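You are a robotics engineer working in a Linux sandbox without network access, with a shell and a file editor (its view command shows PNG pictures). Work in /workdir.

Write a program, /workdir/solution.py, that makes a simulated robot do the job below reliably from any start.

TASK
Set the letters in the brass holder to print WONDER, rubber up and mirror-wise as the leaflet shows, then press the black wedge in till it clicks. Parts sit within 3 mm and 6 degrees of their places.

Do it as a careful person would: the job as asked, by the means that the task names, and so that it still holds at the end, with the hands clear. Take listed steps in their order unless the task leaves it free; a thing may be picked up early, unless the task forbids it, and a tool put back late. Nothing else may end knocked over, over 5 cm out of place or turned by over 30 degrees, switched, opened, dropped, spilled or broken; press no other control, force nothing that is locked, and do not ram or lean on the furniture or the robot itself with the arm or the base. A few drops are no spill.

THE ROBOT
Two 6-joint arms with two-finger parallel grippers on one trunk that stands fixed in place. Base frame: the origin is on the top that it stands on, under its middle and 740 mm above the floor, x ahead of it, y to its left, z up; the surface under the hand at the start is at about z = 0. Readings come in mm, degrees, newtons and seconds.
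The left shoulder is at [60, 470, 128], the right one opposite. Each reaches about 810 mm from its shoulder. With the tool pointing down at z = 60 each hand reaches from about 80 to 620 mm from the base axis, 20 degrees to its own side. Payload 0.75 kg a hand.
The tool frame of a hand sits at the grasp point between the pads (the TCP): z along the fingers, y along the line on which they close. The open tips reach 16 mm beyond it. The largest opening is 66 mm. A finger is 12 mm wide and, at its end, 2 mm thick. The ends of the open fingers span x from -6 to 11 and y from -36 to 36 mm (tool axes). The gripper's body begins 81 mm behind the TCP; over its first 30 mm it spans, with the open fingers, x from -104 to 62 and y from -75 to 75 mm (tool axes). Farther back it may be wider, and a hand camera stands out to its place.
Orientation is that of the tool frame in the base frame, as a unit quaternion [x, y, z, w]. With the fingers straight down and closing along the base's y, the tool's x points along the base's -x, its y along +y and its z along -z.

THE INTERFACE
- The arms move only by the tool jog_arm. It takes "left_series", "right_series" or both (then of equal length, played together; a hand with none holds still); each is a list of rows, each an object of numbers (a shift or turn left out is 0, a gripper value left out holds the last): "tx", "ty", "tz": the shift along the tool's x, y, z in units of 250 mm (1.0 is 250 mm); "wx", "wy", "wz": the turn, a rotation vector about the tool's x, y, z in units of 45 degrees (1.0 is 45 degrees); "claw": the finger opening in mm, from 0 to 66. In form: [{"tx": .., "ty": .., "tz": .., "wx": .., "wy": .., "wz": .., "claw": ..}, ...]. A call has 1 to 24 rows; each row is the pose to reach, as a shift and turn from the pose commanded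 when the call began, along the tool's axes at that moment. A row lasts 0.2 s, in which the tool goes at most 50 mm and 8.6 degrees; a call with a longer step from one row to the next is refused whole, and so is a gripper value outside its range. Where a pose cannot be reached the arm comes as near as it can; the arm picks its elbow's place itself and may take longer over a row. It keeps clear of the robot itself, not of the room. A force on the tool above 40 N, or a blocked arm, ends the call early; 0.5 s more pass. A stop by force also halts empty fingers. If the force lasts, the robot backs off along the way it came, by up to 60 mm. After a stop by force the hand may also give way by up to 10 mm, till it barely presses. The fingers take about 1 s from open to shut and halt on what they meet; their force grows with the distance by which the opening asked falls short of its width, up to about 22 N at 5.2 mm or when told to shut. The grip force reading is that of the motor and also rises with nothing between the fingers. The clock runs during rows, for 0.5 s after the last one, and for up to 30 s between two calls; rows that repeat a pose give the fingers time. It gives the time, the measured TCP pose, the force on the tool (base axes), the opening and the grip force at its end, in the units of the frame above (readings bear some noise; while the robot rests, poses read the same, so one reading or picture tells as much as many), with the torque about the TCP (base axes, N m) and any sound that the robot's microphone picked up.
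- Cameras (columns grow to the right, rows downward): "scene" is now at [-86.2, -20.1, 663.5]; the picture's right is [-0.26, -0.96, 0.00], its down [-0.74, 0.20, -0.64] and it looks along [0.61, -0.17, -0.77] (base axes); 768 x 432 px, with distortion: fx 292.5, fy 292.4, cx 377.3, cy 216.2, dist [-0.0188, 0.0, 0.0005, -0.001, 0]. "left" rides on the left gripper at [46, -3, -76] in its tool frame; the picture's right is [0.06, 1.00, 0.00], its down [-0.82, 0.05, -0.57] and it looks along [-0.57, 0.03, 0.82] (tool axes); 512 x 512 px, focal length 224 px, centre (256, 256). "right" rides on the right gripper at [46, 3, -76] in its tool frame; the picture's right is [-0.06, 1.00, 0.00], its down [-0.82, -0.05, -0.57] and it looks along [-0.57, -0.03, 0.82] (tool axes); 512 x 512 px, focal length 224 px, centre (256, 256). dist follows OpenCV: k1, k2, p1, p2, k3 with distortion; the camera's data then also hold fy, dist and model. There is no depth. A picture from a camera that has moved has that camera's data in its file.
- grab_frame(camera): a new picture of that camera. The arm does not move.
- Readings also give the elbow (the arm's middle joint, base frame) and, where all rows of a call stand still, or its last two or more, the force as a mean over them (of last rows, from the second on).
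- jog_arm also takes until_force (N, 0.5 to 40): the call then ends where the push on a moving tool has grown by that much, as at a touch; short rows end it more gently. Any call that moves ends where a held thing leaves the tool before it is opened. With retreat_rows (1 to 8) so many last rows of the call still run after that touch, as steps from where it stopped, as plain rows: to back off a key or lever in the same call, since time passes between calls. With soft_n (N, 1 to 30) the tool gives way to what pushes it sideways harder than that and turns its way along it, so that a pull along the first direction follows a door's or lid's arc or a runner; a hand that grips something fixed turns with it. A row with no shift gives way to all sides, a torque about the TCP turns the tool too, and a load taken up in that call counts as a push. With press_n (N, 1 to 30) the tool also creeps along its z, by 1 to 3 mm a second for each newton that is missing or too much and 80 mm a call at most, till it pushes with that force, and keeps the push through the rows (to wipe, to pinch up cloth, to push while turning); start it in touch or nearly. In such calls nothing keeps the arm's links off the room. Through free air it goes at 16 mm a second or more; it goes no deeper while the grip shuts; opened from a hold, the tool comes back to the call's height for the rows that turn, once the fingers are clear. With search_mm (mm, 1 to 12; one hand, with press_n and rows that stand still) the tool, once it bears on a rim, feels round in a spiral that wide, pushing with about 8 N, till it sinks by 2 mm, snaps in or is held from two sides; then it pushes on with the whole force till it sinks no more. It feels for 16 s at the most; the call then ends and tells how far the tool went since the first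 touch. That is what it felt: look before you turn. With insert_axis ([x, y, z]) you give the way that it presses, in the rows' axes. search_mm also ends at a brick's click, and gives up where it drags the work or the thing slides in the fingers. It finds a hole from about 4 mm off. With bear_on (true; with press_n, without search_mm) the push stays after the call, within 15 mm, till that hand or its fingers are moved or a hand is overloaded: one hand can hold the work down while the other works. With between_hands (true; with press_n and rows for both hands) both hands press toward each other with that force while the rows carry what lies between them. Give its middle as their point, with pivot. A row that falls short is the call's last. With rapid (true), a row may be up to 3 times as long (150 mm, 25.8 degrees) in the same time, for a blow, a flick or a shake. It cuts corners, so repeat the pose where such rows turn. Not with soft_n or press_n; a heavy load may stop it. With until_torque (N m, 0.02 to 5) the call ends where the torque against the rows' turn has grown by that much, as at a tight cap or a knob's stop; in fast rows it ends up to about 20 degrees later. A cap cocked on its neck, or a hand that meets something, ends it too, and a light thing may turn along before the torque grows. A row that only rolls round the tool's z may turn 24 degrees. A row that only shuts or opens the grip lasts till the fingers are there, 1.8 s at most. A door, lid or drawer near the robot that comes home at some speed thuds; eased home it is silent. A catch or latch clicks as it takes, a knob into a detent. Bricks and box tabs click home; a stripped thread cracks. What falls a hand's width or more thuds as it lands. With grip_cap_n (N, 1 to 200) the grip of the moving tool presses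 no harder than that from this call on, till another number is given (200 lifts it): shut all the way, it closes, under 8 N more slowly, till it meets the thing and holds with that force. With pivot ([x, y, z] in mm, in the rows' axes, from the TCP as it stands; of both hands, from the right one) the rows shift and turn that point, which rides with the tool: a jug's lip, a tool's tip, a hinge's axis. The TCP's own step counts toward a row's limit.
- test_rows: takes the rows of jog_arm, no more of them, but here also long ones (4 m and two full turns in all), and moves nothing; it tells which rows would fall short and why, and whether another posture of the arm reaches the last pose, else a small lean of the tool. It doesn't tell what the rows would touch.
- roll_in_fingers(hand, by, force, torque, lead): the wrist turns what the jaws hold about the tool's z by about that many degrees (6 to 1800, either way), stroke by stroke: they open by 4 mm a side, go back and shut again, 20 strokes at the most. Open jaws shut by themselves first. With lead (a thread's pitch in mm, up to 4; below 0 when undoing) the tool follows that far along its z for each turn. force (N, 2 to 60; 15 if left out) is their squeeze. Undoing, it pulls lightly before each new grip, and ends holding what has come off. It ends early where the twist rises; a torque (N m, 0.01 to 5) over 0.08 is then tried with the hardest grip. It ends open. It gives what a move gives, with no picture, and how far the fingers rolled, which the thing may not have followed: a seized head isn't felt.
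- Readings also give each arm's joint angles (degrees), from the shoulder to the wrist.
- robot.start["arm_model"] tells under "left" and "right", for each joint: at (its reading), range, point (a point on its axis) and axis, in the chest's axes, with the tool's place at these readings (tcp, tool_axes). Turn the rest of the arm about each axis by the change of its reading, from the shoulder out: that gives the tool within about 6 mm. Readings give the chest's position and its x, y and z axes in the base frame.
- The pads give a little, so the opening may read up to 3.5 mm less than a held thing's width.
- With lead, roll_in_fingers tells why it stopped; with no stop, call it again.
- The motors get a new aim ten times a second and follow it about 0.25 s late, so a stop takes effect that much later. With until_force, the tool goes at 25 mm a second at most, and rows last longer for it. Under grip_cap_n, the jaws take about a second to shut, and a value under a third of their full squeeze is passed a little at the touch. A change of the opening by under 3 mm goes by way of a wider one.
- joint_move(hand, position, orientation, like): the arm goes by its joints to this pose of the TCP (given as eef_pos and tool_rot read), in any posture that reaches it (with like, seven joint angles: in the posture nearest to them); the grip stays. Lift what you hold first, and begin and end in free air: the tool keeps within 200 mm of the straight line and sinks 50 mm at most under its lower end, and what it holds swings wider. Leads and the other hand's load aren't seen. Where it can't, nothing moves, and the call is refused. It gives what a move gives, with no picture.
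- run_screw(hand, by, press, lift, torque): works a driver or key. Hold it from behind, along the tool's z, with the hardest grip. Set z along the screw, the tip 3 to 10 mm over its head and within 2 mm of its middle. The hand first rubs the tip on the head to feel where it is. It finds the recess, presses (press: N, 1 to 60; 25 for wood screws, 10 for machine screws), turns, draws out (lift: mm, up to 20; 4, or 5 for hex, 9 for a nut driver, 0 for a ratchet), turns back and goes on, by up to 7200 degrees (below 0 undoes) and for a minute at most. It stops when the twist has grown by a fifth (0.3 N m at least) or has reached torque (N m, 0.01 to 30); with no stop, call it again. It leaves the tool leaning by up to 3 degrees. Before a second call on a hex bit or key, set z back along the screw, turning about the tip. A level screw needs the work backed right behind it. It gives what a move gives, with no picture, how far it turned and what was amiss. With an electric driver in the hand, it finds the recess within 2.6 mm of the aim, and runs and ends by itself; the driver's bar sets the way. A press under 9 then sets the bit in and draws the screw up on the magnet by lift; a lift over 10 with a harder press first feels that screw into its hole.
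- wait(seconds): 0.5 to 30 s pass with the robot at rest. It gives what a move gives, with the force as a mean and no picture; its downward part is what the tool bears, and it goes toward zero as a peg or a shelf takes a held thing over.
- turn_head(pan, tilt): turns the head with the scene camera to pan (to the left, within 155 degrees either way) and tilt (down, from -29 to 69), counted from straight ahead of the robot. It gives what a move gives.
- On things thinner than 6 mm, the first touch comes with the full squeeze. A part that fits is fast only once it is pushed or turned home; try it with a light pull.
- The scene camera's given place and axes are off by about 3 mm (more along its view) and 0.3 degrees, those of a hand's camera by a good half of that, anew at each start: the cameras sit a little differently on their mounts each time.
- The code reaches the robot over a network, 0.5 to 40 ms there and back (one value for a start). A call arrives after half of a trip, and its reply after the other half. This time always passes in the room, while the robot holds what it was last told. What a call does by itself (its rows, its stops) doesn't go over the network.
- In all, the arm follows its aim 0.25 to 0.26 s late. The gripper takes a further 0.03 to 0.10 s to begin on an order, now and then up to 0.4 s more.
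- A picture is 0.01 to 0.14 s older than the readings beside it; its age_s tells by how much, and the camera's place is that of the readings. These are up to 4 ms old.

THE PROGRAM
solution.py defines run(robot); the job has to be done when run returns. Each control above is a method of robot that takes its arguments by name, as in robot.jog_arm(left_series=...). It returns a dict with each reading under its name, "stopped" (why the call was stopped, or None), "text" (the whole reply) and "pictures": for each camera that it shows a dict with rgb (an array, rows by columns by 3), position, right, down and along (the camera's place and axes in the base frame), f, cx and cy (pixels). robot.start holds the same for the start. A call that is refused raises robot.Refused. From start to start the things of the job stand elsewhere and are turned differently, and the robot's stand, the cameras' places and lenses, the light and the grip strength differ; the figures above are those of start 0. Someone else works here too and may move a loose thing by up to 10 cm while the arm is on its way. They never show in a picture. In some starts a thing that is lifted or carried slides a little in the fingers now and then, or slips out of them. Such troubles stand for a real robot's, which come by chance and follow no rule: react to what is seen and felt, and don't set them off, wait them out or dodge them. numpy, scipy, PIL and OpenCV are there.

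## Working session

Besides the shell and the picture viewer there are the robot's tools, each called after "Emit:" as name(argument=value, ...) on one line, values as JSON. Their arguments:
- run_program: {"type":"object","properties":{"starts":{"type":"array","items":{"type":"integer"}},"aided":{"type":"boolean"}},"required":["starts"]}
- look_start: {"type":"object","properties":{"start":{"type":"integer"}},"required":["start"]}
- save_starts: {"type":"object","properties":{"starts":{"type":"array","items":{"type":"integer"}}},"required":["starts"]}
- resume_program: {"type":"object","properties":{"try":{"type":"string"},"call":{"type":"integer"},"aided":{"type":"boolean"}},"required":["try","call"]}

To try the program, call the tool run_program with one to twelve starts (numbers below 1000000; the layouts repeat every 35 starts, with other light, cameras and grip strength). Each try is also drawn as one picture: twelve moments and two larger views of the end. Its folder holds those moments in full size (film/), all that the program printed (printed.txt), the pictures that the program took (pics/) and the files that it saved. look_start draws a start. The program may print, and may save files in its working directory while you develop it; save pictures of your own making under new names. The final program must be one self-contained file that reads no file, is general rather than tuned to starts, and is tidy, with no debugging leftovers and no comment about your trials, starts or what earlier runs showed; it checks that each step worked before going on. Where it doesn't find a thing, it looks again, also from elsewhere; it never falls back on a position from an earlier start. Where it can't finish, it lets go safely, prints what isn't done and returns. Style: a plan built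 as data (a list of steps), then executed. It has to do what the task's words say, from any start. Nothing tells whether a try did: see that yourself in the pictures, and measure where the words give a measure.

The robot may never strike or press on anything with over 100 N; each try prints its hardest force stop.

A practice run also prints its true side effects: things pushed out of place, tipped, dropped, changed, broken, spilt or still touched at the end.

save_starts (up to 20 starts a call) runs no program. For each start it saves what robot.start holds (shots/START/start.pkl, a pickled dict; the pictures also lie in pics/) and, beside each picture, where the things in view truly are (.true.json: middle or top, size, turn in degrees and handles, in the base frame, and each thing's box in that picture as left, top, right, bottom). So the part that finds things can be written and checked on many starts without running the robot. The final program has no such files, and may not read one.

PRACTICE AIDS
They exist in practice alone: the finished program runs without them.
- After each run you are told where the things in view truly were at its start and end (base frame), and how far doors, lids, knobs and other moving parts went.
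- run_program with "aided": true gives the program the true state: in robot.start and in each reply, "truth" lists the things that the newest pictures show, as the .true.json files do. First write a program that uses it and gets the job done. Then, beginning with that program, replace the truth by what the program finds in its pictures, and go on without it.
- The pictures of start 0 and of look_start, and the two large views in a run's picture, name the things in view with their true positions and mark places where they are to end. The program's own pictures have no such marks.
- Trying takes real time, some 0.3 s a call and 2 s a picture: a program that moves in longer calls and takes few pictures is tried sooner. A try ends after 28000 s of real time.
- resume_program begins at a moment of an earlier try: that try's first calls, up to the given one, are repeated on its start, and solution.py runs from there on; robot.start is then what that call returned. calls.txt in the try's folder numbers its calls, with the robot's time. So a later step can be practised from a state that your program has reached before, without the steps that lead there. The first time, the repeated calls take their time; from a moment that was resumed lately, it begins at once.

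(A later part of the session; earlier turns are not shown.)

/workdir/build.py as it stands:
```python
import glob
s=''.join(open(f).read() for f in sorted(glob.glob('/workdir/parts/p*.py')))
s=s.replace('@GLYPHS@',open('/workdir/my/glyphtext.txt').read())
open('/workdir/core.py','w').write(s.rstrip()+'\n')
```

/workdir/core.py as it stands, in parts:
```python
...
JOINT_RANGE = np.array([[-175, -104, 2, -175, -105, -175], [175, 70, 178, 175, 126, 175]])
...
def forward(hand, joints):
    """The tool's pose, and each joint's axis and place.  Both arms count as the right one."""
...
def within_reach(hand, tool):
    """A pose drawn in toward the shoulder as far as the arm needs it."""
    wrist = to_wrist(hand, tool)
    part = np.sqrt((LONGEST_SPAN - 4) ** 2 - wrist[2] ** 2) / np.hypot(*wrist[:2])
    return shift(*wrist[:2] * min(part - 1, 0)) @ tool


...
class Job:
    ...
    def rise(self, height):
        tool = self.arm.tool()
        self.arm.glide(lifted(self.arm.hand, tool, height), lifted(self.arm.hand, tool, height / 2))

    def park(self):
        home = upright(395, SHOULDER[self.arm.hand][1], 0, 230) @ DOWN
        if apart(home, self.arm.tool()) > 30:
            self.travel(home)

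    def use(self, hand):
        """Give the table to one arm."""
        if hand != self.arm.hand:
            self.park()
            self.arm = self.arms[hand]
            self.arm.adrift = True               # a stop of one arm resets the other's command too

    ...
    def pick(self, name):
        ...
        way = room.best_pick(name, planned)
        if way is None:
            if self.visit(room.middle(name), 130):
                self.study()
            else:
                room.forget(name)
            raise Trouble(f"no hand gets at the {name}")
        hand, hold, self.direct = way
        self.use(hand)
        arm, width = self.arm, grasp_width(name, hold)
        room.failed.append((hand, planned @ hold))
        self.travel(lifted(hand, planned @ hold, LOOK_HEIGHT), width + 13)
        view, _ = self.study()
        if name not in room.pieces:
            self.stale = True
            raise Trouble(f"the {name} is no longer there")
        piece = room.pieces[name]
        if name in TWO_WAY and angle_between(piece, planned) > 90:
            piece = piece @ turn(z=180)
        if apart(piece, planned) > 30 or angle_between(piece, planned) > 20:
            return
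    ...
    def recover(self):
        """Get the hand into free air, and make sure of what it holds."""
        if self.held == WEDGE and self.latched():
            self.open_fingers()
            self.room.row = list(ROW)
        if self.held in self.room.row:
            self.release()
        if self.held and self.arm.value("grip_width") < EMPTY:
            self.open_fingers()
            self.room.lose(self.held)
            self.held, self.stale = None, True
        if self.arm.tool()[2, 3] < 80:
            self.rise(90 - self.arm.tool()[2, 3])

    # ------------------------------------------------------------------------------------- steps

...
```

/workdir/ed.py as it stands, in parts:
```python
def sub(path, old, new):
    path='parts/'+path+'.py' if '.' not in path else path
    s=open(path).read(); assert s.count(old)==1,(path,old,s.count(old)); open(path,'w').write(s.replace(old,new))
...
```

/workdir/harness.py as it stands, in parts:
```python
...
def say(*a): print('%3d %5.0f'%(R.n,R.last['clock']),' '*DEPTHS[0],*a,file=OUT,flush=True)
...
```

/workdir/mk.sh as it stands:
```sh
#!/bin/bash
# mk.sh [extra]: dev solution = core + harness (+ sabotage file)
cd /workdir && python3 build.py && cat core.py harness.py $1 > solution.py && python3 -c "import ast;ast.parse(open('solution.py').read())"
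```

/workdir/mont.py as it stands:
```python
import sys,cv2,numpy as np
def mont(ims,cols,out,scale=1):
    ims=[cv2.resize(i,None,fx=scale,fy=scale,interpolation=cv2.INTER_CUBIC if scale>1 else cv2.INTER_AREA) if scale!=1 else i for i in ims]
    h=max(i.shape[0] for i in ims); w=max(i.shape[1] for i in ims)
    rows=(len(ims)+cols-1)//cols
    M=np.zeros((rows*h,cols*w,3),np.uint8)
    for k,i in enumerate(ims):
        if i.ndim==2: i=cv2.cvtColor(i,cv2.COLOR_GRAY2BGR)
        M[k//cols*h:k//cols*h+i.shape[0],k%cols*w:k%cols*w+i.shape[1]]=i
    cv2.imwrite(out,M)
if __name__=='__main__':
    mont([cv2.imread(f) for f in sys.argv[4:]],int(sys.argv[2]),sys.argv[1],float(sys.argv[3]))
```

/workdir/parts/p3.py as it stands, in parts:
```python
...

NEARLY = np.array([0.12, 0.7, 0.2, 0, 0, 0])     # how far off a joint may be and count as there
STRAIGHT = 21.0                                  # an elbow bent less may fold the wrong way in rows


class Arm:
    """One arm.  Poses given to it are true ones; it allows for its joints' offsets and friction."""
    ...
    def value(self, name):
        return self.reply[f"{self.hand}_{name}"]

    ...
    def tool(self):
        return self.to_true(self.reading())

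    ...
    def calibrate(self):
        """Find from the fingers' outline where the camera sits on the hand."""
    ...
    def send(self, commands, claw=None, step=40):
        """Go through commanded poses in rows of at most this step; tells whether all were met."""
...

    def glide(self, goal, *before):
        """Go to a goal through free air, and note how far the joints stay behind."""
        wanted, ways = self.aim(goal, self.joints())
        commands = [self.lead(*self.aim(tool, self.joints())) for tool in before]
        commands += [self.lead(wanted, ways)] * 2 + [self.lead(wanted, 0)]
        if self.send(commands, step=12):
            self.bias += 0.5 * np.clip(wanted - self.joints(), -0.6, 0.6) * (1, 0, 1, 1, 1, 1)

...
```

```bash
cd /workdir && cp my/parts_ctx13a/p3.py parts/p3.py && python3 - <<'E'
from ed import *
sub('p3','''NEARLY = np.array([0.12, 0.7, 0.2, 0, 0, 0])
''','''NEARLY = np.array([0.12, 0.7, 0.2, 0, 0, 0])     # how far off a joint may be and count as there
STRAIGHT = 15.0                                  # an elbow that is bent less may fold the wrong way
''')
sub('p3','''    def glide(self, goal, *before):
''','''    def bend_elbow(self):
        """Ask more of the wrist than it has, which a straight arm makes up by raising its elbow."""
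        if self.value("joint angles")[3] < STRAIGHT:
            joints = self.joints()
            joints[4] = JOINT_RANGE[1, 4] + 12
            tilted = forward(self.hand, joints).tool
            self.send([tilted] * 2, step=15)
            self.send([within_reach(self.hand, tilted)] * 2, step=15)

    def glide(self, goal, *before):
''')
sub('p5','''            self.rise(90 - self.arm.tool()[2, 3])
''','''            self.rise(90 - self.arm.tool()[2, 3])
        self.arm.bend_elbow()
''')
sub('p5','''            self.use(hand)
            self.park()
            if not self.arm.calibrate():
''','''            self.use(hand)
            self.arm.bend_elbow()
            self.park()
            if not self.arm.calibrate():
''')
E
cat > sab_stop.py <<'E'

SKIP=0
def sabotage(R):
    global PLAN
    PLAN=PLAN[:1]
    j=Arm.bend_elbow; n=[SKIP]
    def bend(s):
        if n[0]: n[0]-=1; return
        a=s.value('joint angles'); j(s); print('bend',s.hand,a,s.value('joint angles'),s.value('eef_pos'),s.reply['stopped'])
    Arm.bend_elbow=bend
E
./mk.sh sab_stop.py; grep -n "within_reach\|^def to_wrist\|^LEAFLET" core.py | head
```

```text
748:            self.send([within_reach(self.hand, tilted)] * 2, step=15)
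802:LEAFLET_LEAN, LONGEST_SPAN = np.radians(36), 594.0
825:def to_wrist(hand, tool):
829:def within_reach(hand, tool):
844:    return within_reach(hand, raised(hand, tool, height))
1702:            place = within_reach(arm.hand, shift(*x * room.holder[:3, 0]) @ tool)
```

Emit:
run_program(starts=[201], aided=true)

```text
start 201: the program ran to its end; ended at 16 s after 12 calls; force stops 0; side effects: none; picture: runs/047_start201/film.png
truly, at the start (base frame, mm): brass letter holder middle [415.0, -166.0, 12.0], turned 2.0 degrees; letter r stamp middle [464.0, -244.0, 16.0], turned 65.0 degrees; letter e stamp middle [173.0, 62.0, 16.0], turned -83.0 degrees; letter d stamp middle [367.0, -95.0, 16.0], turned 74.0 degrees; letter n stamp middle [269.0, -69.0, 16.0], turned -172.0 degrees; letter o stamp middle [204.0, -66.0, 16.0], turned 117.0 degrees; letter w stamp middle [320.0, -231.0, 16.0], turned -180.0 degrees; locking wedge middle [233.0, -233.0, 14.0], turned -52.0 degrees; letter a stamp middle [268.0, -20.0, 16.0], turned -90.0 degrees; letter s stamp middle [338.0, -410.0, 16.0], turned -90.0 degrees; brass finial middle [413.0, 220.0, 15.0], turned -90.0 degrees; leaflet middle [615.0, -228.0, 133.0], turned -91.0 degrees; brass finial middle [413.0, 270.0, 15.0], turned -90.0 degrees; shrine roof middle [298.0, 320.0, 22.0], turned -90.0 degrees; shrine column middle [423.0, 335.0, 69.0], turned -90.0 degrees; column stand middle [423.0, 365.0, 10.0], turned -90.0 degrees
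truly, at the end (base frame, mm): brass letter holder middle [415.0, -166.0, 12.0], turned 2.0 degrees; letter r stamp middle [464.0, -244.0, 16.0], turned 65.0 degrees; letter e stamp middle [173.0, 62.0, 16.0], turned -83.0 degrees; letter d stamp middle [367.0, -95.0, 16.0], turned 74.0 degrees; letter n stamp middle [269.0, -69.0, 16.0], turned -172.0 degrees; letter o stamp middle [204.0, -66.0, 16.0], turned 117.0 degrees; letter w stamp middle [320.0, -231.0, 16.0], turned -180.0 degrees; locking wedge middle [233.0, -233.0, 14.0], turned -52.0 degrees; shrine column middle [423.0, 395.0, 69.0], turned -90.0 degrees; shrine column middle [423.0, 335.0, 69.0], turned -90.0 degrees; leaflet middle [615.0, -228.0, 133.0], turned -91.0 degrees; letter a stamp middle [268.0, -20.0, 16.0], turned -90.0 degrees; shrine plinth middle [318.0, 545.0, 10.0], turned -90.0 degrees; column stand middle [423.0, 365.0, 10.0], turned -90.0 degrees; leaflet middle [626.0, 545.0, 133.0], turned -90.0 degrees; shrine roof middle [298.0, 320.0, 22.0], turned -90.0 degrees
bend left [64.6, 51.0, 0.0, 10.8, 0.0, 119.0, 64.4] [64.6, 38.3, 0.0, 37.9, 0.0, 125.4, 64.5] [252.9, 62.8, 212.6] None
bend right [37.6, -5.4, 0.0, 86.8, 0.0, 99.4, 37.5] [37.6, -5.4, 0.0, 86.8, 0.0, 99.4, 37.5] [317.9, -271.7, 277.7] None
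WONDER is set and the wedge has clicked.
calls 12 clock 16.5 cpu 1
```

```bash
cd /workdir && sed -i 's/^SKIP=0/SKIP=1/' sab_stop.py && ./mk.sh sab_stop.py
```

```text
(no output)
```

Emit:
run_program(starts=[201], aided=true)

```text
start 201: the program ran to its end; ended at 19 s after 15 calls; force stops 0; side effects: none; picture: runs/048_start201/film.png
truly, at the start (base frame, mm): brass letter holder middle [415.0, -166.0, 12.0], turned 2.0 degrees; letter r stamp middle [464.0, -244.0, 16.0], turned 65.0 degrees; letter e stamp middle [173.0, 62.0, 16.0], turned -83.0 degrees; letter d stamp middle [367.0, -95.0, 16.0], turned 74.0 degrees; letter n stamp middle [269.0, -69.0, 16.0], turned -172.0 degrees; letter o stamp middle [204.0, -66.0, 16.0], turned 117.0 degrees; letter w stamp middle [320.0, -231.0, 16.0], turned -180.0 degrees; locking wedge middle [233.0, -233.0, 14.0], turned -52.0 degrees; letter a stamp middle [268.0, -20.0, 16.0], turned -90.0 degrees; letter s stamp middle [338.0, -410.0, 16.0], turned -90.0 degrees; brass finial middle [413.0, 220.0, 15.0], turned -90.0 degrees; leaflet middle [615.0, -228.0, 133.0], turned -91.0 degrees; brass finial middle [413.0, 270.0, 15.0], turned -90.0 degrees; shrine roof middle [298.0, 320.0, 22.0], turned -90.0 degrees; shrine column middle [423.0, 335.0, 69.0], turned -90.0 degrees; column stand middle [423.0, 365.0, 10.0], turned -90.0 degrees
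truly, at the end (base frame, mm): brass letter holder middle [415.0, -166.0, 12.0], turned 2.0 degrees; letter r stamp middle [464.0, -244.0, 16.0], turned 65.0 degrees; letter e stamp middle [173.0, 62.0, 16.0], turned -83.0 degrees; letter d stamp middle [367.0, -95.0, 16.0], turned 74.0 degrees; letter n stamp middle [269.0, -69.0, 16.0], turned -172.0 degrees; letter o stamp middle [204.0, -66.0, 16.0], turned 117.0 degrees; letter w stamp middle [320.0, -231.0, 16.0], turned -180.0 degrees; locking wedge middle [233.0, -233.0, 14.0], turned -52.0 degrees; shrine column middle [423.0, 395.0, 69.0], turned -90.0 degrees; shrine column middle [423.0, 335.0, 69.0], turned -90.0 degrees; leaflet middle [615.0, -228.0, 133.0], turned -91.0 degrees; letter a stamp middle [268.0, -20.0, 16.0], turned -90.0 degrees; shrine plinth middle [318.0, 545.0, 10.0], turned -90.0 degrees; column stand middle [423.0, 365.0, 10.0], turned -90.0 degrees; leaflet middle [626.0, 545.0, 133.0], turned -90.0 degrees; shrine roof middle [298.0, 320.0, 22.0], turned -90.0 degrees
Trying to find the holder and the wedge's place in it: stopped in row 12 (left hand): the arm was blocked; the commanded pose is now the measured one.
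bend left [30.4, 52.9, 0.0, 1.1, 1.0, 127.1, 31.2] [30.4, 52.9, 0.0, 1.2, 1.0, 127.0, 31.2] [502.4, 207.5, 238.1] None
bend left [30.4, 52.9, 0.0, 1.2, 1.0, 127.0, 31.2] [30.4, 39.8, 0.0, 30.9, 0.8, 124.2, 31.2] [463.9, 230.4, 226.3] None
bend right [37.6, -5.4, 0.0, 86.8, 0.0, 99.4, 37.5] [37.6, -5.4, 0.0, 86.8, 0.0, 99.4, 37.5] [317.9, -271.7, 277.7] None
WONDER is set and the wedge has clicked.
calls 15 clock 19.4 cpu 1
```

```bash
cd /workdir && cat > sab_undo.py <<'E'

def sabotage(R):
    f=Job.shortfall; n=[2]
    def shortfall(s,view,letter):
        if letter=='R' and s.room.row==['R','E','D'] and n[0]:
            n[0]-=1; say('SAB shortfall inf'); return np.inf
        return f(s,view,letter)
    Job.shortfall=shortfall
E
./mk.sh sab_undo.py; cat dl.sh sm.py
```

```text
#!/bin/bash
# dl.sh run.start : short log of drops
d=$(ls -d runs/$(printf %03d ${1%.*})_start${1#*.}); echo "== $d"
grep "DROP\|grab\|search_holder ->\|view_wedge\|!!\|STOP\|pick ->\|take -> .* False\|HEARD\|UNSURE" $d/res.txt | cut -c1-${2:-170}
# sm.py run... : one summary per try from printed.txt/res.txt
import sys,glob,re,os
for d in sorted((d for a in sys.argv[1:] for d in glob.glob(f'runs/{int(a):03d}_start*')),key=lambda d:(d[:8],int(d.split('start')[1]))):
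    L=open(d+'/res.txt').read().splitlines() if os.path.exists(d+'/res.txt') else []
    c=lambda k:sum(k in l for l in L)
    print(d[5:],'picks',c('pick ->'),'relays',c('put_down ->'),'slid',sum('SLID' in l and abs(float(re.search(r'\[(.*?)\]',l)[1].split()[2]))>2.5 for l in L),'thud',c('thud'),'short',c('SHORT'),'stop',c('STOP'),'leant',c('LEANT'),'maxF %.0f'%max([0]+[abs(float(x)) for l in L if ' push ' in l for x in re.search(r'F \[(.*?)\]',l)[1].split()]),'left',sum('pick ->' in l and ' left ' in l for l in L),'calls',L and L[-1].split()[0])
```

Emit:
run_program(starts=[201,149,169], aided=true)

```text
start 201: the program ran to its end; ended at 436 s after 281 calls; force stops 0; side effects: none; picture: runs/049_start201/film.png
truly, at the start (base frame, mm): brass letter holder middle [415.0, -166.0, 12.0], turned 2.0 degrees; letter r stamp middle [464.0, -244.0, 16.0], turned 65.0 degrees; letter e stamp middle [173.0, 62.0, 16.0], turned -83.0 degrees; letter d stamp middle [367.0, -95.0, 16.0], turned 74.0 degrees; letter n stamp middle [269.0, -69.0, 16.0], turned -172.0 degrees; letter o stamp middle [204.0, -66.0, 16.0], turned 117.0 degrees; letter w stamp middle [320.0, -231.0, 16.0], turned -180.0 degrees; locking wedge middle [233.0, -233.0, 14.0], turned -52.0 degrees; letter a stamp middle [268.0, -20.0, 16.0], turned -90.0 degrees; letter s stamp middle [338.0, -410.0, 16.0], turned -90.0 degrees; brass finial middle [413.0, 220.0, 15.0], turned -90.0 degrees; leaflet middle [615.0, -228.0, 133.0], turned -91.0 degrees; brass finial middle [413.0, 270.0, 15.0], turned -90.0 degrees; shrine roof middle [298.0, 320.0, 22.0], turned -90.0 degrees; shrine column middle [423.0, 335.0, 69.0], turned -90.0 degrees; column stand middle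 [423.0, 365.0, 10.0], turned -90.0 degrees
truly, at the end (base frame, mm): brass letter holder middle [406.0, -172.0, 12.0], turned 3.0 degrees; letter r stamp middle [347.0, -175.0, 27.0], turned 3.0 degrees; letter e stamp middle [363.0, -174.0, 27.0], turned 2.0 degrees; letter d stamp middle [379.0, -173.0, 27.0], turned 2.0 degrees; letter n stamp middle [398.0, -172.0, 27.0], turned -178.0 degrees; letter o stamp middle [419.0, -172.0, 27.0], turned 2.0 degrees; letter w stamp middle [443.0, -171.0, 27.0], turned 2.0 degrees; locking wedge middle [465.0, -170.0, 25.0], turned 3.0 degrees; shrine column middle [423.0, 395.0, 69.0], turned -90.0 degrees; shrine column middle [423.0, 335.0, 69.0], turned -90.0 degrees; letter s stamp middle [338.0, -410.0, 16.0], turned -90.0 degrees; shrine plinth middle [318.0, 545.0, 10.0], turned -90.0 degrees; column stand middle [423.0, 365.0, 10.0], turned -90.0 degrees; leaflet middle [626.0, 545.0, 133.0], turned -90.0 degrees; shrine roof middle [298.0, 320.0, 22.0], turned -90.0 degrees; brass finial middle [413.0, 270.0, 15.0], turned -90.0 degrees
Trying to set the D: the R is not in its place.
WONDER is set and the wedge has clicked.
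calls 281 clock 435.6 cpu 28

start 149: the program ran to its end; ended at 389 s after 492 calls; force stops 0; side effects: none; picture: runs/049_start149/film.png
truly, at the start (base frame, mm): brass letter holder middle [180.0, -325.0, 12.0], turned 47.0 degrees; letter r stamp middle [274.0, -261.0, 16.0], turned -104.0 degrees; letter e stamp middle [316.0, -311.0, 16.0], turned -169.0 degrees; letter d stamp middle [344.0, -91.0, 16.0], turned 21.0 degrees; letter n stamp middle [265.0, -177.0, 16.0], turned 107.0 degrees; letter o stamp middle [432.0, -224.0, 16.0], turned 146.0 degrees; letter w stamp middle [398.0, -100.0, 16.0], turned 53.0 degrees; locking wedge middle [299.0, -512.0, 14.0], turned 108.0 degrees; shrine column middle [423.0, 345.0, 69.0], turned -90.0 degrees; shrine plinth middle [318.0, 495.0, 10.0], turned -90.0 degrees; letter s stamp middle [338.0, -460.0, 16.0], turned -90.0 degrees; shrine column middle [423.0, 285.0, 69.0], turned -90.0 degrees; leaflet middle [627.0, 495.0, 133.0], turned -90.0 degrees; column stand middle [423.0, 315.0, 10.0], turned -90.0 degrees; shrine roof middle [298.0, 270.0, 22.0], turned -90.0 degrees; brass finial middle [413.0, 220.0, 15.0], turned -90.0 degrees
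truly, at the end (base frame, mm): brass letter holder middle [180.0, -325.0, 12.0], turned 47.0 degrees; letter r stamp middle [140.0, -368.0, 27.0], turned 47.0 degrees; letter e stamp middle [151.0, -357.0, 27.0], turned 47.0 degrees; letter d stamp middle [162.0, -344.0, 27.0], turned 47.0 degrees; letter n stamp middle [175.0, -331.0, 27.0], turned -133.0 degrees; letter o stamp middle [189.0, -316.0, 27.0], turned -133.0 degrees; letter w stamp middle [206.0, -298.0, 27.0], turned 47.0 degrees; locking wedge middle [221.0, -282.0, 25.0], turned 47.0 degrees; shrine column middle [423.0, 345.0, 69.0], turned -90.0 degrees; letter s stamp middle [338.0, -460.0, 16.0], turned -90.0 degrees; shrine plinth middle [318.0, 495.0, 10.0], turned -90.0 degrees; shrine column middle [423.0, 285.0, 69.0], turned -90.0 degrees; leaflet middle [627.0, 495.0, 133.0], turned -90.0 degrees; column stand middle [423.0, 315.0, 10.0], turned -90.0 degrees; shrine roof middle [298.0, 270.0, 22.0], turned -90.0 degrees; leaflet middle [594.0, -238.0, 133.0], turned -94.0 degrees
Trying to set the D: the R is not in its place.
WONDER is set and the wedge has clicked.
calls 492 clock 388.8 cpu 23

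start 169: the program ran to its end; ended at 3499 s after 2124 calls; force stops 1, the hardest at 43 N; side effects: none; picture: runs/049_start169/film.png
truly, at the start (base frame, mm): brass letter holder middle [429.0, 42.0, 12.0], turned -170.0 degrees; letter r stamp middle [377.0, -221.0, 16.0], turned -131.0 degrees; letter e stamp middle [442.0, -213.0, 16.0], turned -67.0 degrees; letter d stamp middle [174.0, 5.0, 16.0], turned -126.0 degrees; letter n stamp middle [291.0, -207.0, 16.0], turned 0.0 degrees; letter o stamp middle [176.0, -142.0, 16.0], turned -9.0 degrees; letter w stamp middle [299.0, -109.0, 16.0], turned -36.0 degrees; locking wedge middle [364.0, -284.0, 14.0], turned -15.0 degrees; letter a stamp middle [268.0, -20.0, 16.0], turned -90.0 degrees; letter s stamp middle [338.0, -410.0, 16.0], turned -90.0 degrees; leaflet middle [621.0, -169.0, 133.0], turned -90.0 degrees; brass finial middle [413.0, 220.0, 15.0], turned -90.0 degrees; brass finial middle [413.0, 270.0, 15.0], turned -90.0 degrees; shrine column middle [423.0, 335.0, 69.0], turned -90.0 degrees; shrine roof middle [298.0, 320.0, 22.0], turned -90.0 degrees; plum paint tub middle [678.0, -495.0, 23.0], turned -105.0 degrees
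truly, at the end (base frame, mm): brass letter holder middle [429.0, 42.0, 12.0], turned -170.0 degrees; letter r stamp middle [475.0, 51.0, 27.0], turned -170.0 degrees; letter e stamp middle [460.0, 48.0, 27.0], turned -170.0 degrees; letter d stamp middle [444.0, 45.0, 27.0], turned -170.0 degrees; letter n stamp middle [296.0, -177.0, 11.0], turned -1.0 degrees; letter o stamp middle [176.0, -142.0, 16.0], turned -9.0 degrees; letter w stamp middle [299.0, -109.0, 16.0], turned -36.0 degrees; locking wedge middle [364.0, -284.0, 14.0], turned -15.0 degrees; shrine column middle [423.0, 395.0, 69.0], turned -90.0 degrees; shrine column middle [423.0, 335.0, 69.0], turned -90.0 degrees; letter s stamp middle [338.0, -410.0, 16.0], turned -90.0 degrees; shrine plinth middle [318.0, 545.0, 10.0], turned -90.0 degrees; column stand middle [423.0, 365.0, 10.0], turned -90.0 degrees; leaflet middle [626.0, 545.0, 133.0], turned -90.0 degrees; shrine roof middle [298.0, 320.0, 22.0], turned -90.0 degrees; brass finial middle [413.0, 270.0, 15.0], turned -90.0 degrees
Trying to set the E: stopped in row 15 (right hand): the held thing left the tool; the commanded pose is now the measured one.
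Trying to set the E: the E is not where it was.
Trying to set the E: the E is nowhere to be seen.
Trying to set the E: the E is no longer there.
Trying to set the E: stopped in row 3 (right hand): the force on the tool passed its limit at 43 N (the readings are from after the stop); the commanded pose is now the measured one.
Trying to set the E: the E is not where it was.
Trying to set the E: the E is not where it was.
Trying to set the E: stopped in row 11 (right hand): the held thing left the tool; the commanded pose is now the measured one.
Trying to set the D: the R is not in its place.
Trying to set the N: the N is nowhere to be seen.
Trying to set the N: stopped in row 4 (right hand): the arm was blocked; the commanded pose is now the measured one.
Trying to set the N: stopped in row 3 (right hand): the arm was blocked; the commanded pose is now the measured one.
Trying to set the N: the N is nowhere to be seen.
Trying to set the N: the N is nowhere to be seen.
Trying to set the N: the N is nowhere to be seen.
Trying to set the N: the N is nowhere to be seen.
Trying to set the N: the N is nowhere to be seen.
Trying to set the N: the N is nowhere to be seen.
Trying to set the N: the N is nowhere to be seen.
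Trying to set the N: the N is nowhere to be seen.
Trying to set the N: the N is nowhere to be seen.
Not done: set the N; set the O; set the W; press the wedge in till it clicks; take the hands away.
calls 2124 clock 3498.7 cpu 285
```

```bash
cd /workdir && ./dl.sh 49.169 200 | head -90
```

```text
== runs/049_start169
 24    36  pick -> R right w 15.4 direct 0 hold [-0.1  2.2 32.9] pitch -0
 50    83  pick -> R left w 20.8 direct 1 hold [ 8.4 -0.  30. ] pitch 19
 81   147  pick -> E right w 20.8 direct 1 hold [ 9.3  0.2 30.2] pitch 33
 83   155   HEARD thud [1.1, 0.2, -0.1] [1.9, 0.2, 1.1]
 83   155   STOP stopped in row 15 (right hand): the held thing left the tool; the commanded pose is now the measured one
 83   155   !! insert stopped in row 15 (right hand): the held thing left the tool; the commanded pose is now the measured one
106   201   search_holder -> TRUE in holder [174.6 247.4  16. ] tilt 147
184   320   !! pick the E is not where it was
196   350   search_holder -> TRUE in holder [174.6 247.4  16. ] tilt 147
293   515   !! pick the E is nowhere to be seen
311   553   search_holder -> TRUE in holder [174.6 247.4  16. ] tilt 147
360   631   !! pick the E is no longer there
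383   680   search_holder -> TRUE in holder [174.6 247.4  16. ] tilt 147
449   784   STOP stopped in row 3 (right hand): the force on the tool passed its limit at 43 N (the readings are from after the stop); the commanded pose is now the measured one
449   784   !! pick stopped in row 3 (right hand): the force on the tool passed its limit at 43 N (the readings are from after the stop); the commanded pose is now the measured one
453   790   !! pick the E is not where it was
469   820   !! pick the E is not where it was
484   853   search_holder -> TRUE in holder [174.3 245.5  15. ] tilt 137
558   966  pick -> E right w 21.0 direct 0 hold [-16.6   0.2  11.8] pitch -101
559   969   STOP stopped in row 11 (right hand): the held thing left the tool; the commanded pose is now the measured one
559   969   !! put_down stopped in row 11 (right hand): the held thing left the tool; the commanded pose is now the measured one
588  1017     HOLD UNSURE {}
588  1017  pick -> E right w 13.8 direct 0 hold [ 0.  16.5 18.6] pitch 54
591  1027     HOLD UNSURE {}
615  1064  pick -> E right w 21.0 direct 1 hold [ 8.3  0.3 29.2] pitch 34
650  1134  pick -> D left w 20.8 direct 1 hold [ 6.6 -0.  30.4] pitch 12
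671  1172  grab D at [ 2.9 -0.  31. ] TRUE in holder [ 1.  -0.2 27. ] tilt 0
713  1246  pick -> D left w 20.8 direct 1 hold [ 5.8 -0.1 32.3] pitch 12
741  1308   search_holder -> TRUE in holder [169.  192.6  11. ] tilt 90
855  1473   !! pick the N is nowhere to be seen
875  1509   search_holder -> TRUE in holder [169.  192.6  11. ] tilt 90
953  1624   STOP stopped in row 4 (right hand): the arm was blocked; the commanded pose is now the measured one
953  1624   !! pick stopped in row 4 (right hand): the arm was blocked; the commanded pose is now the measured one
955  1626   STOP stopped in row 3 (right hand): the arm was blocked; the commanded pose is now the measured one
955  1626   !! pick stopped in row 3 (right hand): the arm was blocked; the commanded pose is now the measured one
975  1659   search_holder -> TRUE in holder [169.  192.6  11. ] tilt 90
1074  1800   !! pick the N is nowhere to be seen
1092  1838   search_holder -> TRUE in holder [169.  192.6  11. ] tilt 90
1196  2002   !! pick the N is nowhere to be seen
1214  2034   search_holder -> TRUE in holder [169.  192.6  11. ] tilt 90
1330  2206   !! pick the N is nowhere to be seen
1350  2247   search_holder -> TRUE in holder [169.  192.6  11. ] tilt 90
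1471  2437   !! pick the N is nowhere to be seen
1489  2469   search_holder -> TRUE in holder [169.  192.6  11. ] tilt 90
1600  2639   !! pick the N is nowhere to be seen
1617  2676   search_holder -> TRUE in holder [169.  192.6  11. ] tilt 90
1722  2844   !! pick the N is nowhere to be seen
1741  2878   search_holder -> TRUE in holder [169.  192.6  11. ] tilt 90
1849  3046   !! pick the N is nowhere to be seen
1870  3089   search_holder -> TRUE in holder [169.  192.6  11. ] tilt 90
1986  3263   !! pick the N is nowhere to be seen
2007  3309   search_holder -> TRUE in holder [169.  192.6  11. ] tilt 90
2122  3490   !! pick the N is nowhere to be seen
```

```bash
cd /workdir && sed -n '/^ 81 /,/^ 90 /p' runs/049_start169/res.txt | cut -c1-220 | head -30; echo ...; awk '$1>=176 && $1<=186 || $1>=436 && $1<=470' runs/049_start169/res.txt | cut -c1-230; cat pic.py
```

```text
 81   147  pick -> E right w 20.8 direct 1 hold [ 9.3  0.2 30.2] pitch 33
 81   147  insert E cost 2.8 slack 31 entry 38
 83   155   HEARD thud [1.1, 0.2, -0.1] [1.9, 0.2, 1.1]
 83   155   STOP stopped in row 15 (right hand): the held thing left the tool; the commanded pose is now the measured one
 83   155   !! insert stopped in row 15 (right hand): the held thing left the tool; the commanded pose is now the measured one
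 83   155  recover 
 88   162  survey -> A(266,-11,-91) W(292,-110,-37) D(170,16,-126) O(173,-132,169) wedge(363,-276,163) N(282,-210,177) strangers [(343, -414), (414, 218), (318, 227), (254, 227)] H [429.3  40.   -0.4] [  -0.     0.  -168
 88   162  pick E
 90   164   study -> A(266,-11,-91) W(292,-110,-37) D(170,16,-126) O(173,-132,169) wedge(370,-277,165) N(282,-210,177) S(342,-405,89) strangers [(414, 218), (318, 227), (254, 227)] off [-0.4 -0.5 -0.5 -0.2  0.3 -0.8]
...
177   303   study -> O(173,-132,169) wedge(370,-277,165) N(282,-210,177) S(342,-405,89) A(267,-26,-87) D(168,14,-125) W(302,-116,-33) strangers [(291, 231)] off [-0.4 -0.5 -0.5 -0.2  0.4 -0.9]
179   306     fit make_out 0.65 n11 a5 [-0.5 -1.   0.8] [0.  0.  3.3]
179   306     fit make_out 0.65 n11 a5 [0.6 0.5 0.9] [ 0.   0.  -7.4]
179   306   study -> O(173,-132,169) wedge(362,-277,-16) S(342,-405,89) A(267,-26,-87) D(168,14,-125) W(302,-116,-33) N(290,-197,178) strangers [(291, 231), (300, -227)] off [-0.4 -0.5 -0.5 -0.2  0.4 -0.9]
179   306     fit make_out 0.65 n15 a15 [-5.8  0.5  0.7] [-0.6 -0.  -0. ]
179   306     fit make_out 0.65 n15 a15 [-6.  -3.   0.2] [-11.6  -0.   -0. ]
179   306     fit make_out 0.64 n14 a14 [-1.3 -1.3 -0.1] [-3.8 -0.  -0. ]
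181   309     fit make_out 0.61 n11 a5 [1.1 1.6 1.2] [  0.    0.  -11.2]
181   309   study -> O(173,-132,169) wedge(362,-277,-16) S(342,-405,89) A(267,-26,-87) D(168,14,-125) W(297,-98,-37) N(288,-198,178) strangers [(291, 231), (298, -225)] off [-0.5 -0.4 -0.4 -0.2  0.3 -1. ]
181   309     fit make_out 0.71 n22 a22 [-8.3  0.8  0.7] [1.5 0.1 0. ]
181   309     fit make_out 0.71 n22 a22 [-13.1   0.   -1.8] [2.  0.1 0. ]
181   309     fit make_out 0.71 n22 a22 [-8.3 -2.4  1.2] [-10.3   0.1   0. ]
184   320   study -> wedge(362,-277,-16) S(342,-405,89) A(267,-26,-87) D(168,14,-125) E(299,-210,75,L90) N(297,-203,178) W(308,-105,-37) O(181,-133,169) strangers [(291, 231)] off [-0.5 -0.5 -0.5 -0.2  0.4 -0.9]
184   320     fit make_out 0.62 n16 a16 [-7.7 -0.7  0.1] [-1.8  0.1 -0. ]
184   320   !! pick the E is not where it was
184   320  recover 
184   320  pick E
438   766   study -> wedge(367,-278,165) N(286,-200,178) O(168,-134,169) D(168,12,-126) A(268,-25,-86) W(293,-102,-36) S(341,-405,89) strangers [(396, 224), (302, 220)] off [-0.5 -0.3 -0.3 -0.3  0.8 -1.1]
440   769   study -> wedge(367,-278,165) O(168,-134,169) D(168,12,-126) A(268,-25,-86) S(334,-406,88) N(289,-198,178) W(298,-99,-37) strangers [(396, 224), (302, 220), (299, -227)] off [-0.5 -0.2 -0.2 -0.3  0.8 -1.1]
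442   772   study -> wedge(367,-278,165) O(168,-134,169) D(168,12,-126) A(268,-25,-86) S(334,-406,88) N(288,-199,178) W(297,-100,-37) strangers [(396, 224), (302, 220), (298, -226)] off [-0.5 -0.2 -0.2 -0.2  0.9 -1.1]
442   772     fit make_out 0.73 n22 a22 [0.2 0.  0.5] [0.7 0.  0.1]
442   772     fit make_out 0.71 n17 a5 [-1.4 -7.   0.5] [ 0.   5.5 -0. ]
442   772     fit make_out 0.66 n21 a21 [-10.4  -0.4  -0.3] [ 0.8 -0.   0. ]
442   772     fit make_out 0.73 n22 a22 [0.4 3.3 0.6] [12.4 -0.   0.1]
442   772     fit make_out 0.67 n16 a5 [ 1.8 -6.9  0.9] [-0.  -6.4 -0. ]
442   772     fit make_out 0.63 n19 a19 [-1.1 -2.2  1.1] [-8.4  0.   0.1]
444   778   study -> wedge(366,-284,-15) O(168,-134,169) D(168,12,-126) A(268,-25,-86) S(334,-406,88) N(288,-199,178) W(297,-100,-37) E(298,-210,-176,L90) strangers [(396, 224), (302, 220)] off [-0.5 -0.2 -0.2 -0.2  0.9 -1.1]
444   778     fit make_out 0.62 n10 a6 [-3.5 -0.4  2.2] [1.6 0.  0.1]
444   778   sight_piece -> [ 306.6 -211.1   11. ] [ 75.3  65.2 -75.3] true [ 300. -232.   -1.] [ -0.  -0. -97.]
446   780     fit make_out 0.62 n16 a9 [-1.  -1.2  0.7] [-0.7 -0.  -0.2]
446   780   sight_piece -> [ 304.3 -213.5   12. ] [ 74.8  65.5 -74.8] true [ 300. -232.   -1.] [ -0.  -0. -97.]
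449   784   STOP stopped in row 3 (right hand): the force on the tool passed its limit at 43 N (the readings are from after the stop); the commanded pose is now the measured one
449   784   !! pick stopped in row 3 (right hand): the force on the tool passed its limit at 43 N (the readings are from after the stop); the commanded pose is now the measured one
449   784  recover 
450   786  pick E
453   790   study -> wedge(360,-277,-15) O(168,-134,169) D(168,12,-126) A(268,-25,-86) S(334,-406,88) N(293,-192,178) W(297,-100,-37) E(298,-210,-176,L90) strangers [(396, 224), (302, 220)] off [-0.5 -0.2 -0.2 -0.2  0.8 -1.1]
453   790   !! pick the E is not where it was
453   790  recover 
453   790  pick E
455   792     fit make_out 0.67 n14 a7 [ 0.4 -1.6 -3.2] [0.  0.  0.2]
455   792   study -> wedge(360,-277,-15) O(168,-134,169) D(168,12,-126) A(268,-25,-86) S(334,-406,88) N(292,-193,177) W(297,-100,-37) strangers [(396, 224), (302, 220), (298, -224)] off [-0.5 -0.2 -0.2 -0.2  0.8 -1.1]
455   792     fit make_out 0.72 n23 a23 [-9.8 -0.7  0.1] [ 0.6 -0.1 -0. ]
459   801   study -> wedge(360,-277,-15) O(168,-134,169) D(168,12,-126) A(268,-25,-86) S(334,-406,88) N(292,-193,177) W(297,-100,-37) strangers [(396, 224), (298, -224), (277, 225)] off [-0.1  0.3  0.3  1.9  0.2 -5.3]
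461   803   study -> wedge(360,-277,-15) O(168,-134,169) D(168,12,-126) A(268,-25,-86) S(334,-406,88) N(292,-193,177) W(297,-100,-37) strangers [(396, 224), (298, -224), (272, 225)] off [-0.1  0.3  0.3  1.9  0.2 -5.3]
463   806   study -> wedge(360,-277,-15) O(168,-134,169) D(168,12,-126) A(268,-25,-86) S(334,-406,88) N(292,-193,177) W(297,-100,-37) strangers [(298, -224), (272, 225)] off [-0.1  0.3  0.3  1.9  0.2 -5.3]
467   817     fit make_out 0.74 n17 a10 [ 0.5  2.  11.3] [-0.1 -0.  -2. ]
467   817   study -> wedge(360,-277,-15) O(168,-134,169) D(168,12,-126) A(268,-25,-86) S(334,-406,88) W(297,-100,-37) E(299,-208,56,L90) N(294,-195,177) strangers [(272, 225)] off [-0.5 -0.2 -0.2 -0.1  0.8 -1.1]
467   817     fit make_out 0.79 n23 a23 [-7.  -0.5 -2.3] [ 0.8  0.  -0. ]
467   817   sight_piece -> [ 301.8 -204.4   14.5] [ 74.7  65.6 -74.7] true [ 300. -230.   -1.] [ -0.  -0. -97.]
469   820   !! pick the E is not where it was
469   820  recover 
470   822  pick E
# pic.py run:n1,n2 run:n3 ... : montage of the pictures taken by (or last before) those call numbers
import sys,pickle,glob,cv2
from mont import mont
def files(run):
    st,log=pickle.load(open(f'runs/{run}/log.pkl','rb'))
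    fs=sorted((f for f in glob.glob(f'runs/{run}/pics/*.png') if not f.split('/')[-1].startswith('000')),key=lambda f:int(f.split('/')[-1].split('_')[0]))
    ns=[l[0] for l in log if l[1]=='grab_frame']
    return dict(zip(ns,fs[len(fs)-len(ns):]))
def full(run): return run if '_' in run else sorted(glob.glob(f'runs/{int(run.split(".")[0]):03d}_start{run.split(".")[1]}'))[0][5:]
if __name__=='__main__':
    ims=[]
    for a in sys.argv[1:]:
        run,ns=a.split(':'); F=files(full(run))
        for n in ns.split(','):
            k=max(k for k in F if k<=int(n)); im=cv2.imread(F[k]); im=im[:330,56:456] if im.shape[0]==512 else cv2.resize(im[:,120:644],(400,330)); im=im.copy(); cv2.putText(im,run+':'+str(k),(5,20),0,0.6,(0,255,0),2); ims.append(im)
    mont(ims,min(4 if len(ims)>6 or len(ims)==4 else 3,len(ims)),'my/m1.png',1 if len(ims)>2 else 1.5)
```

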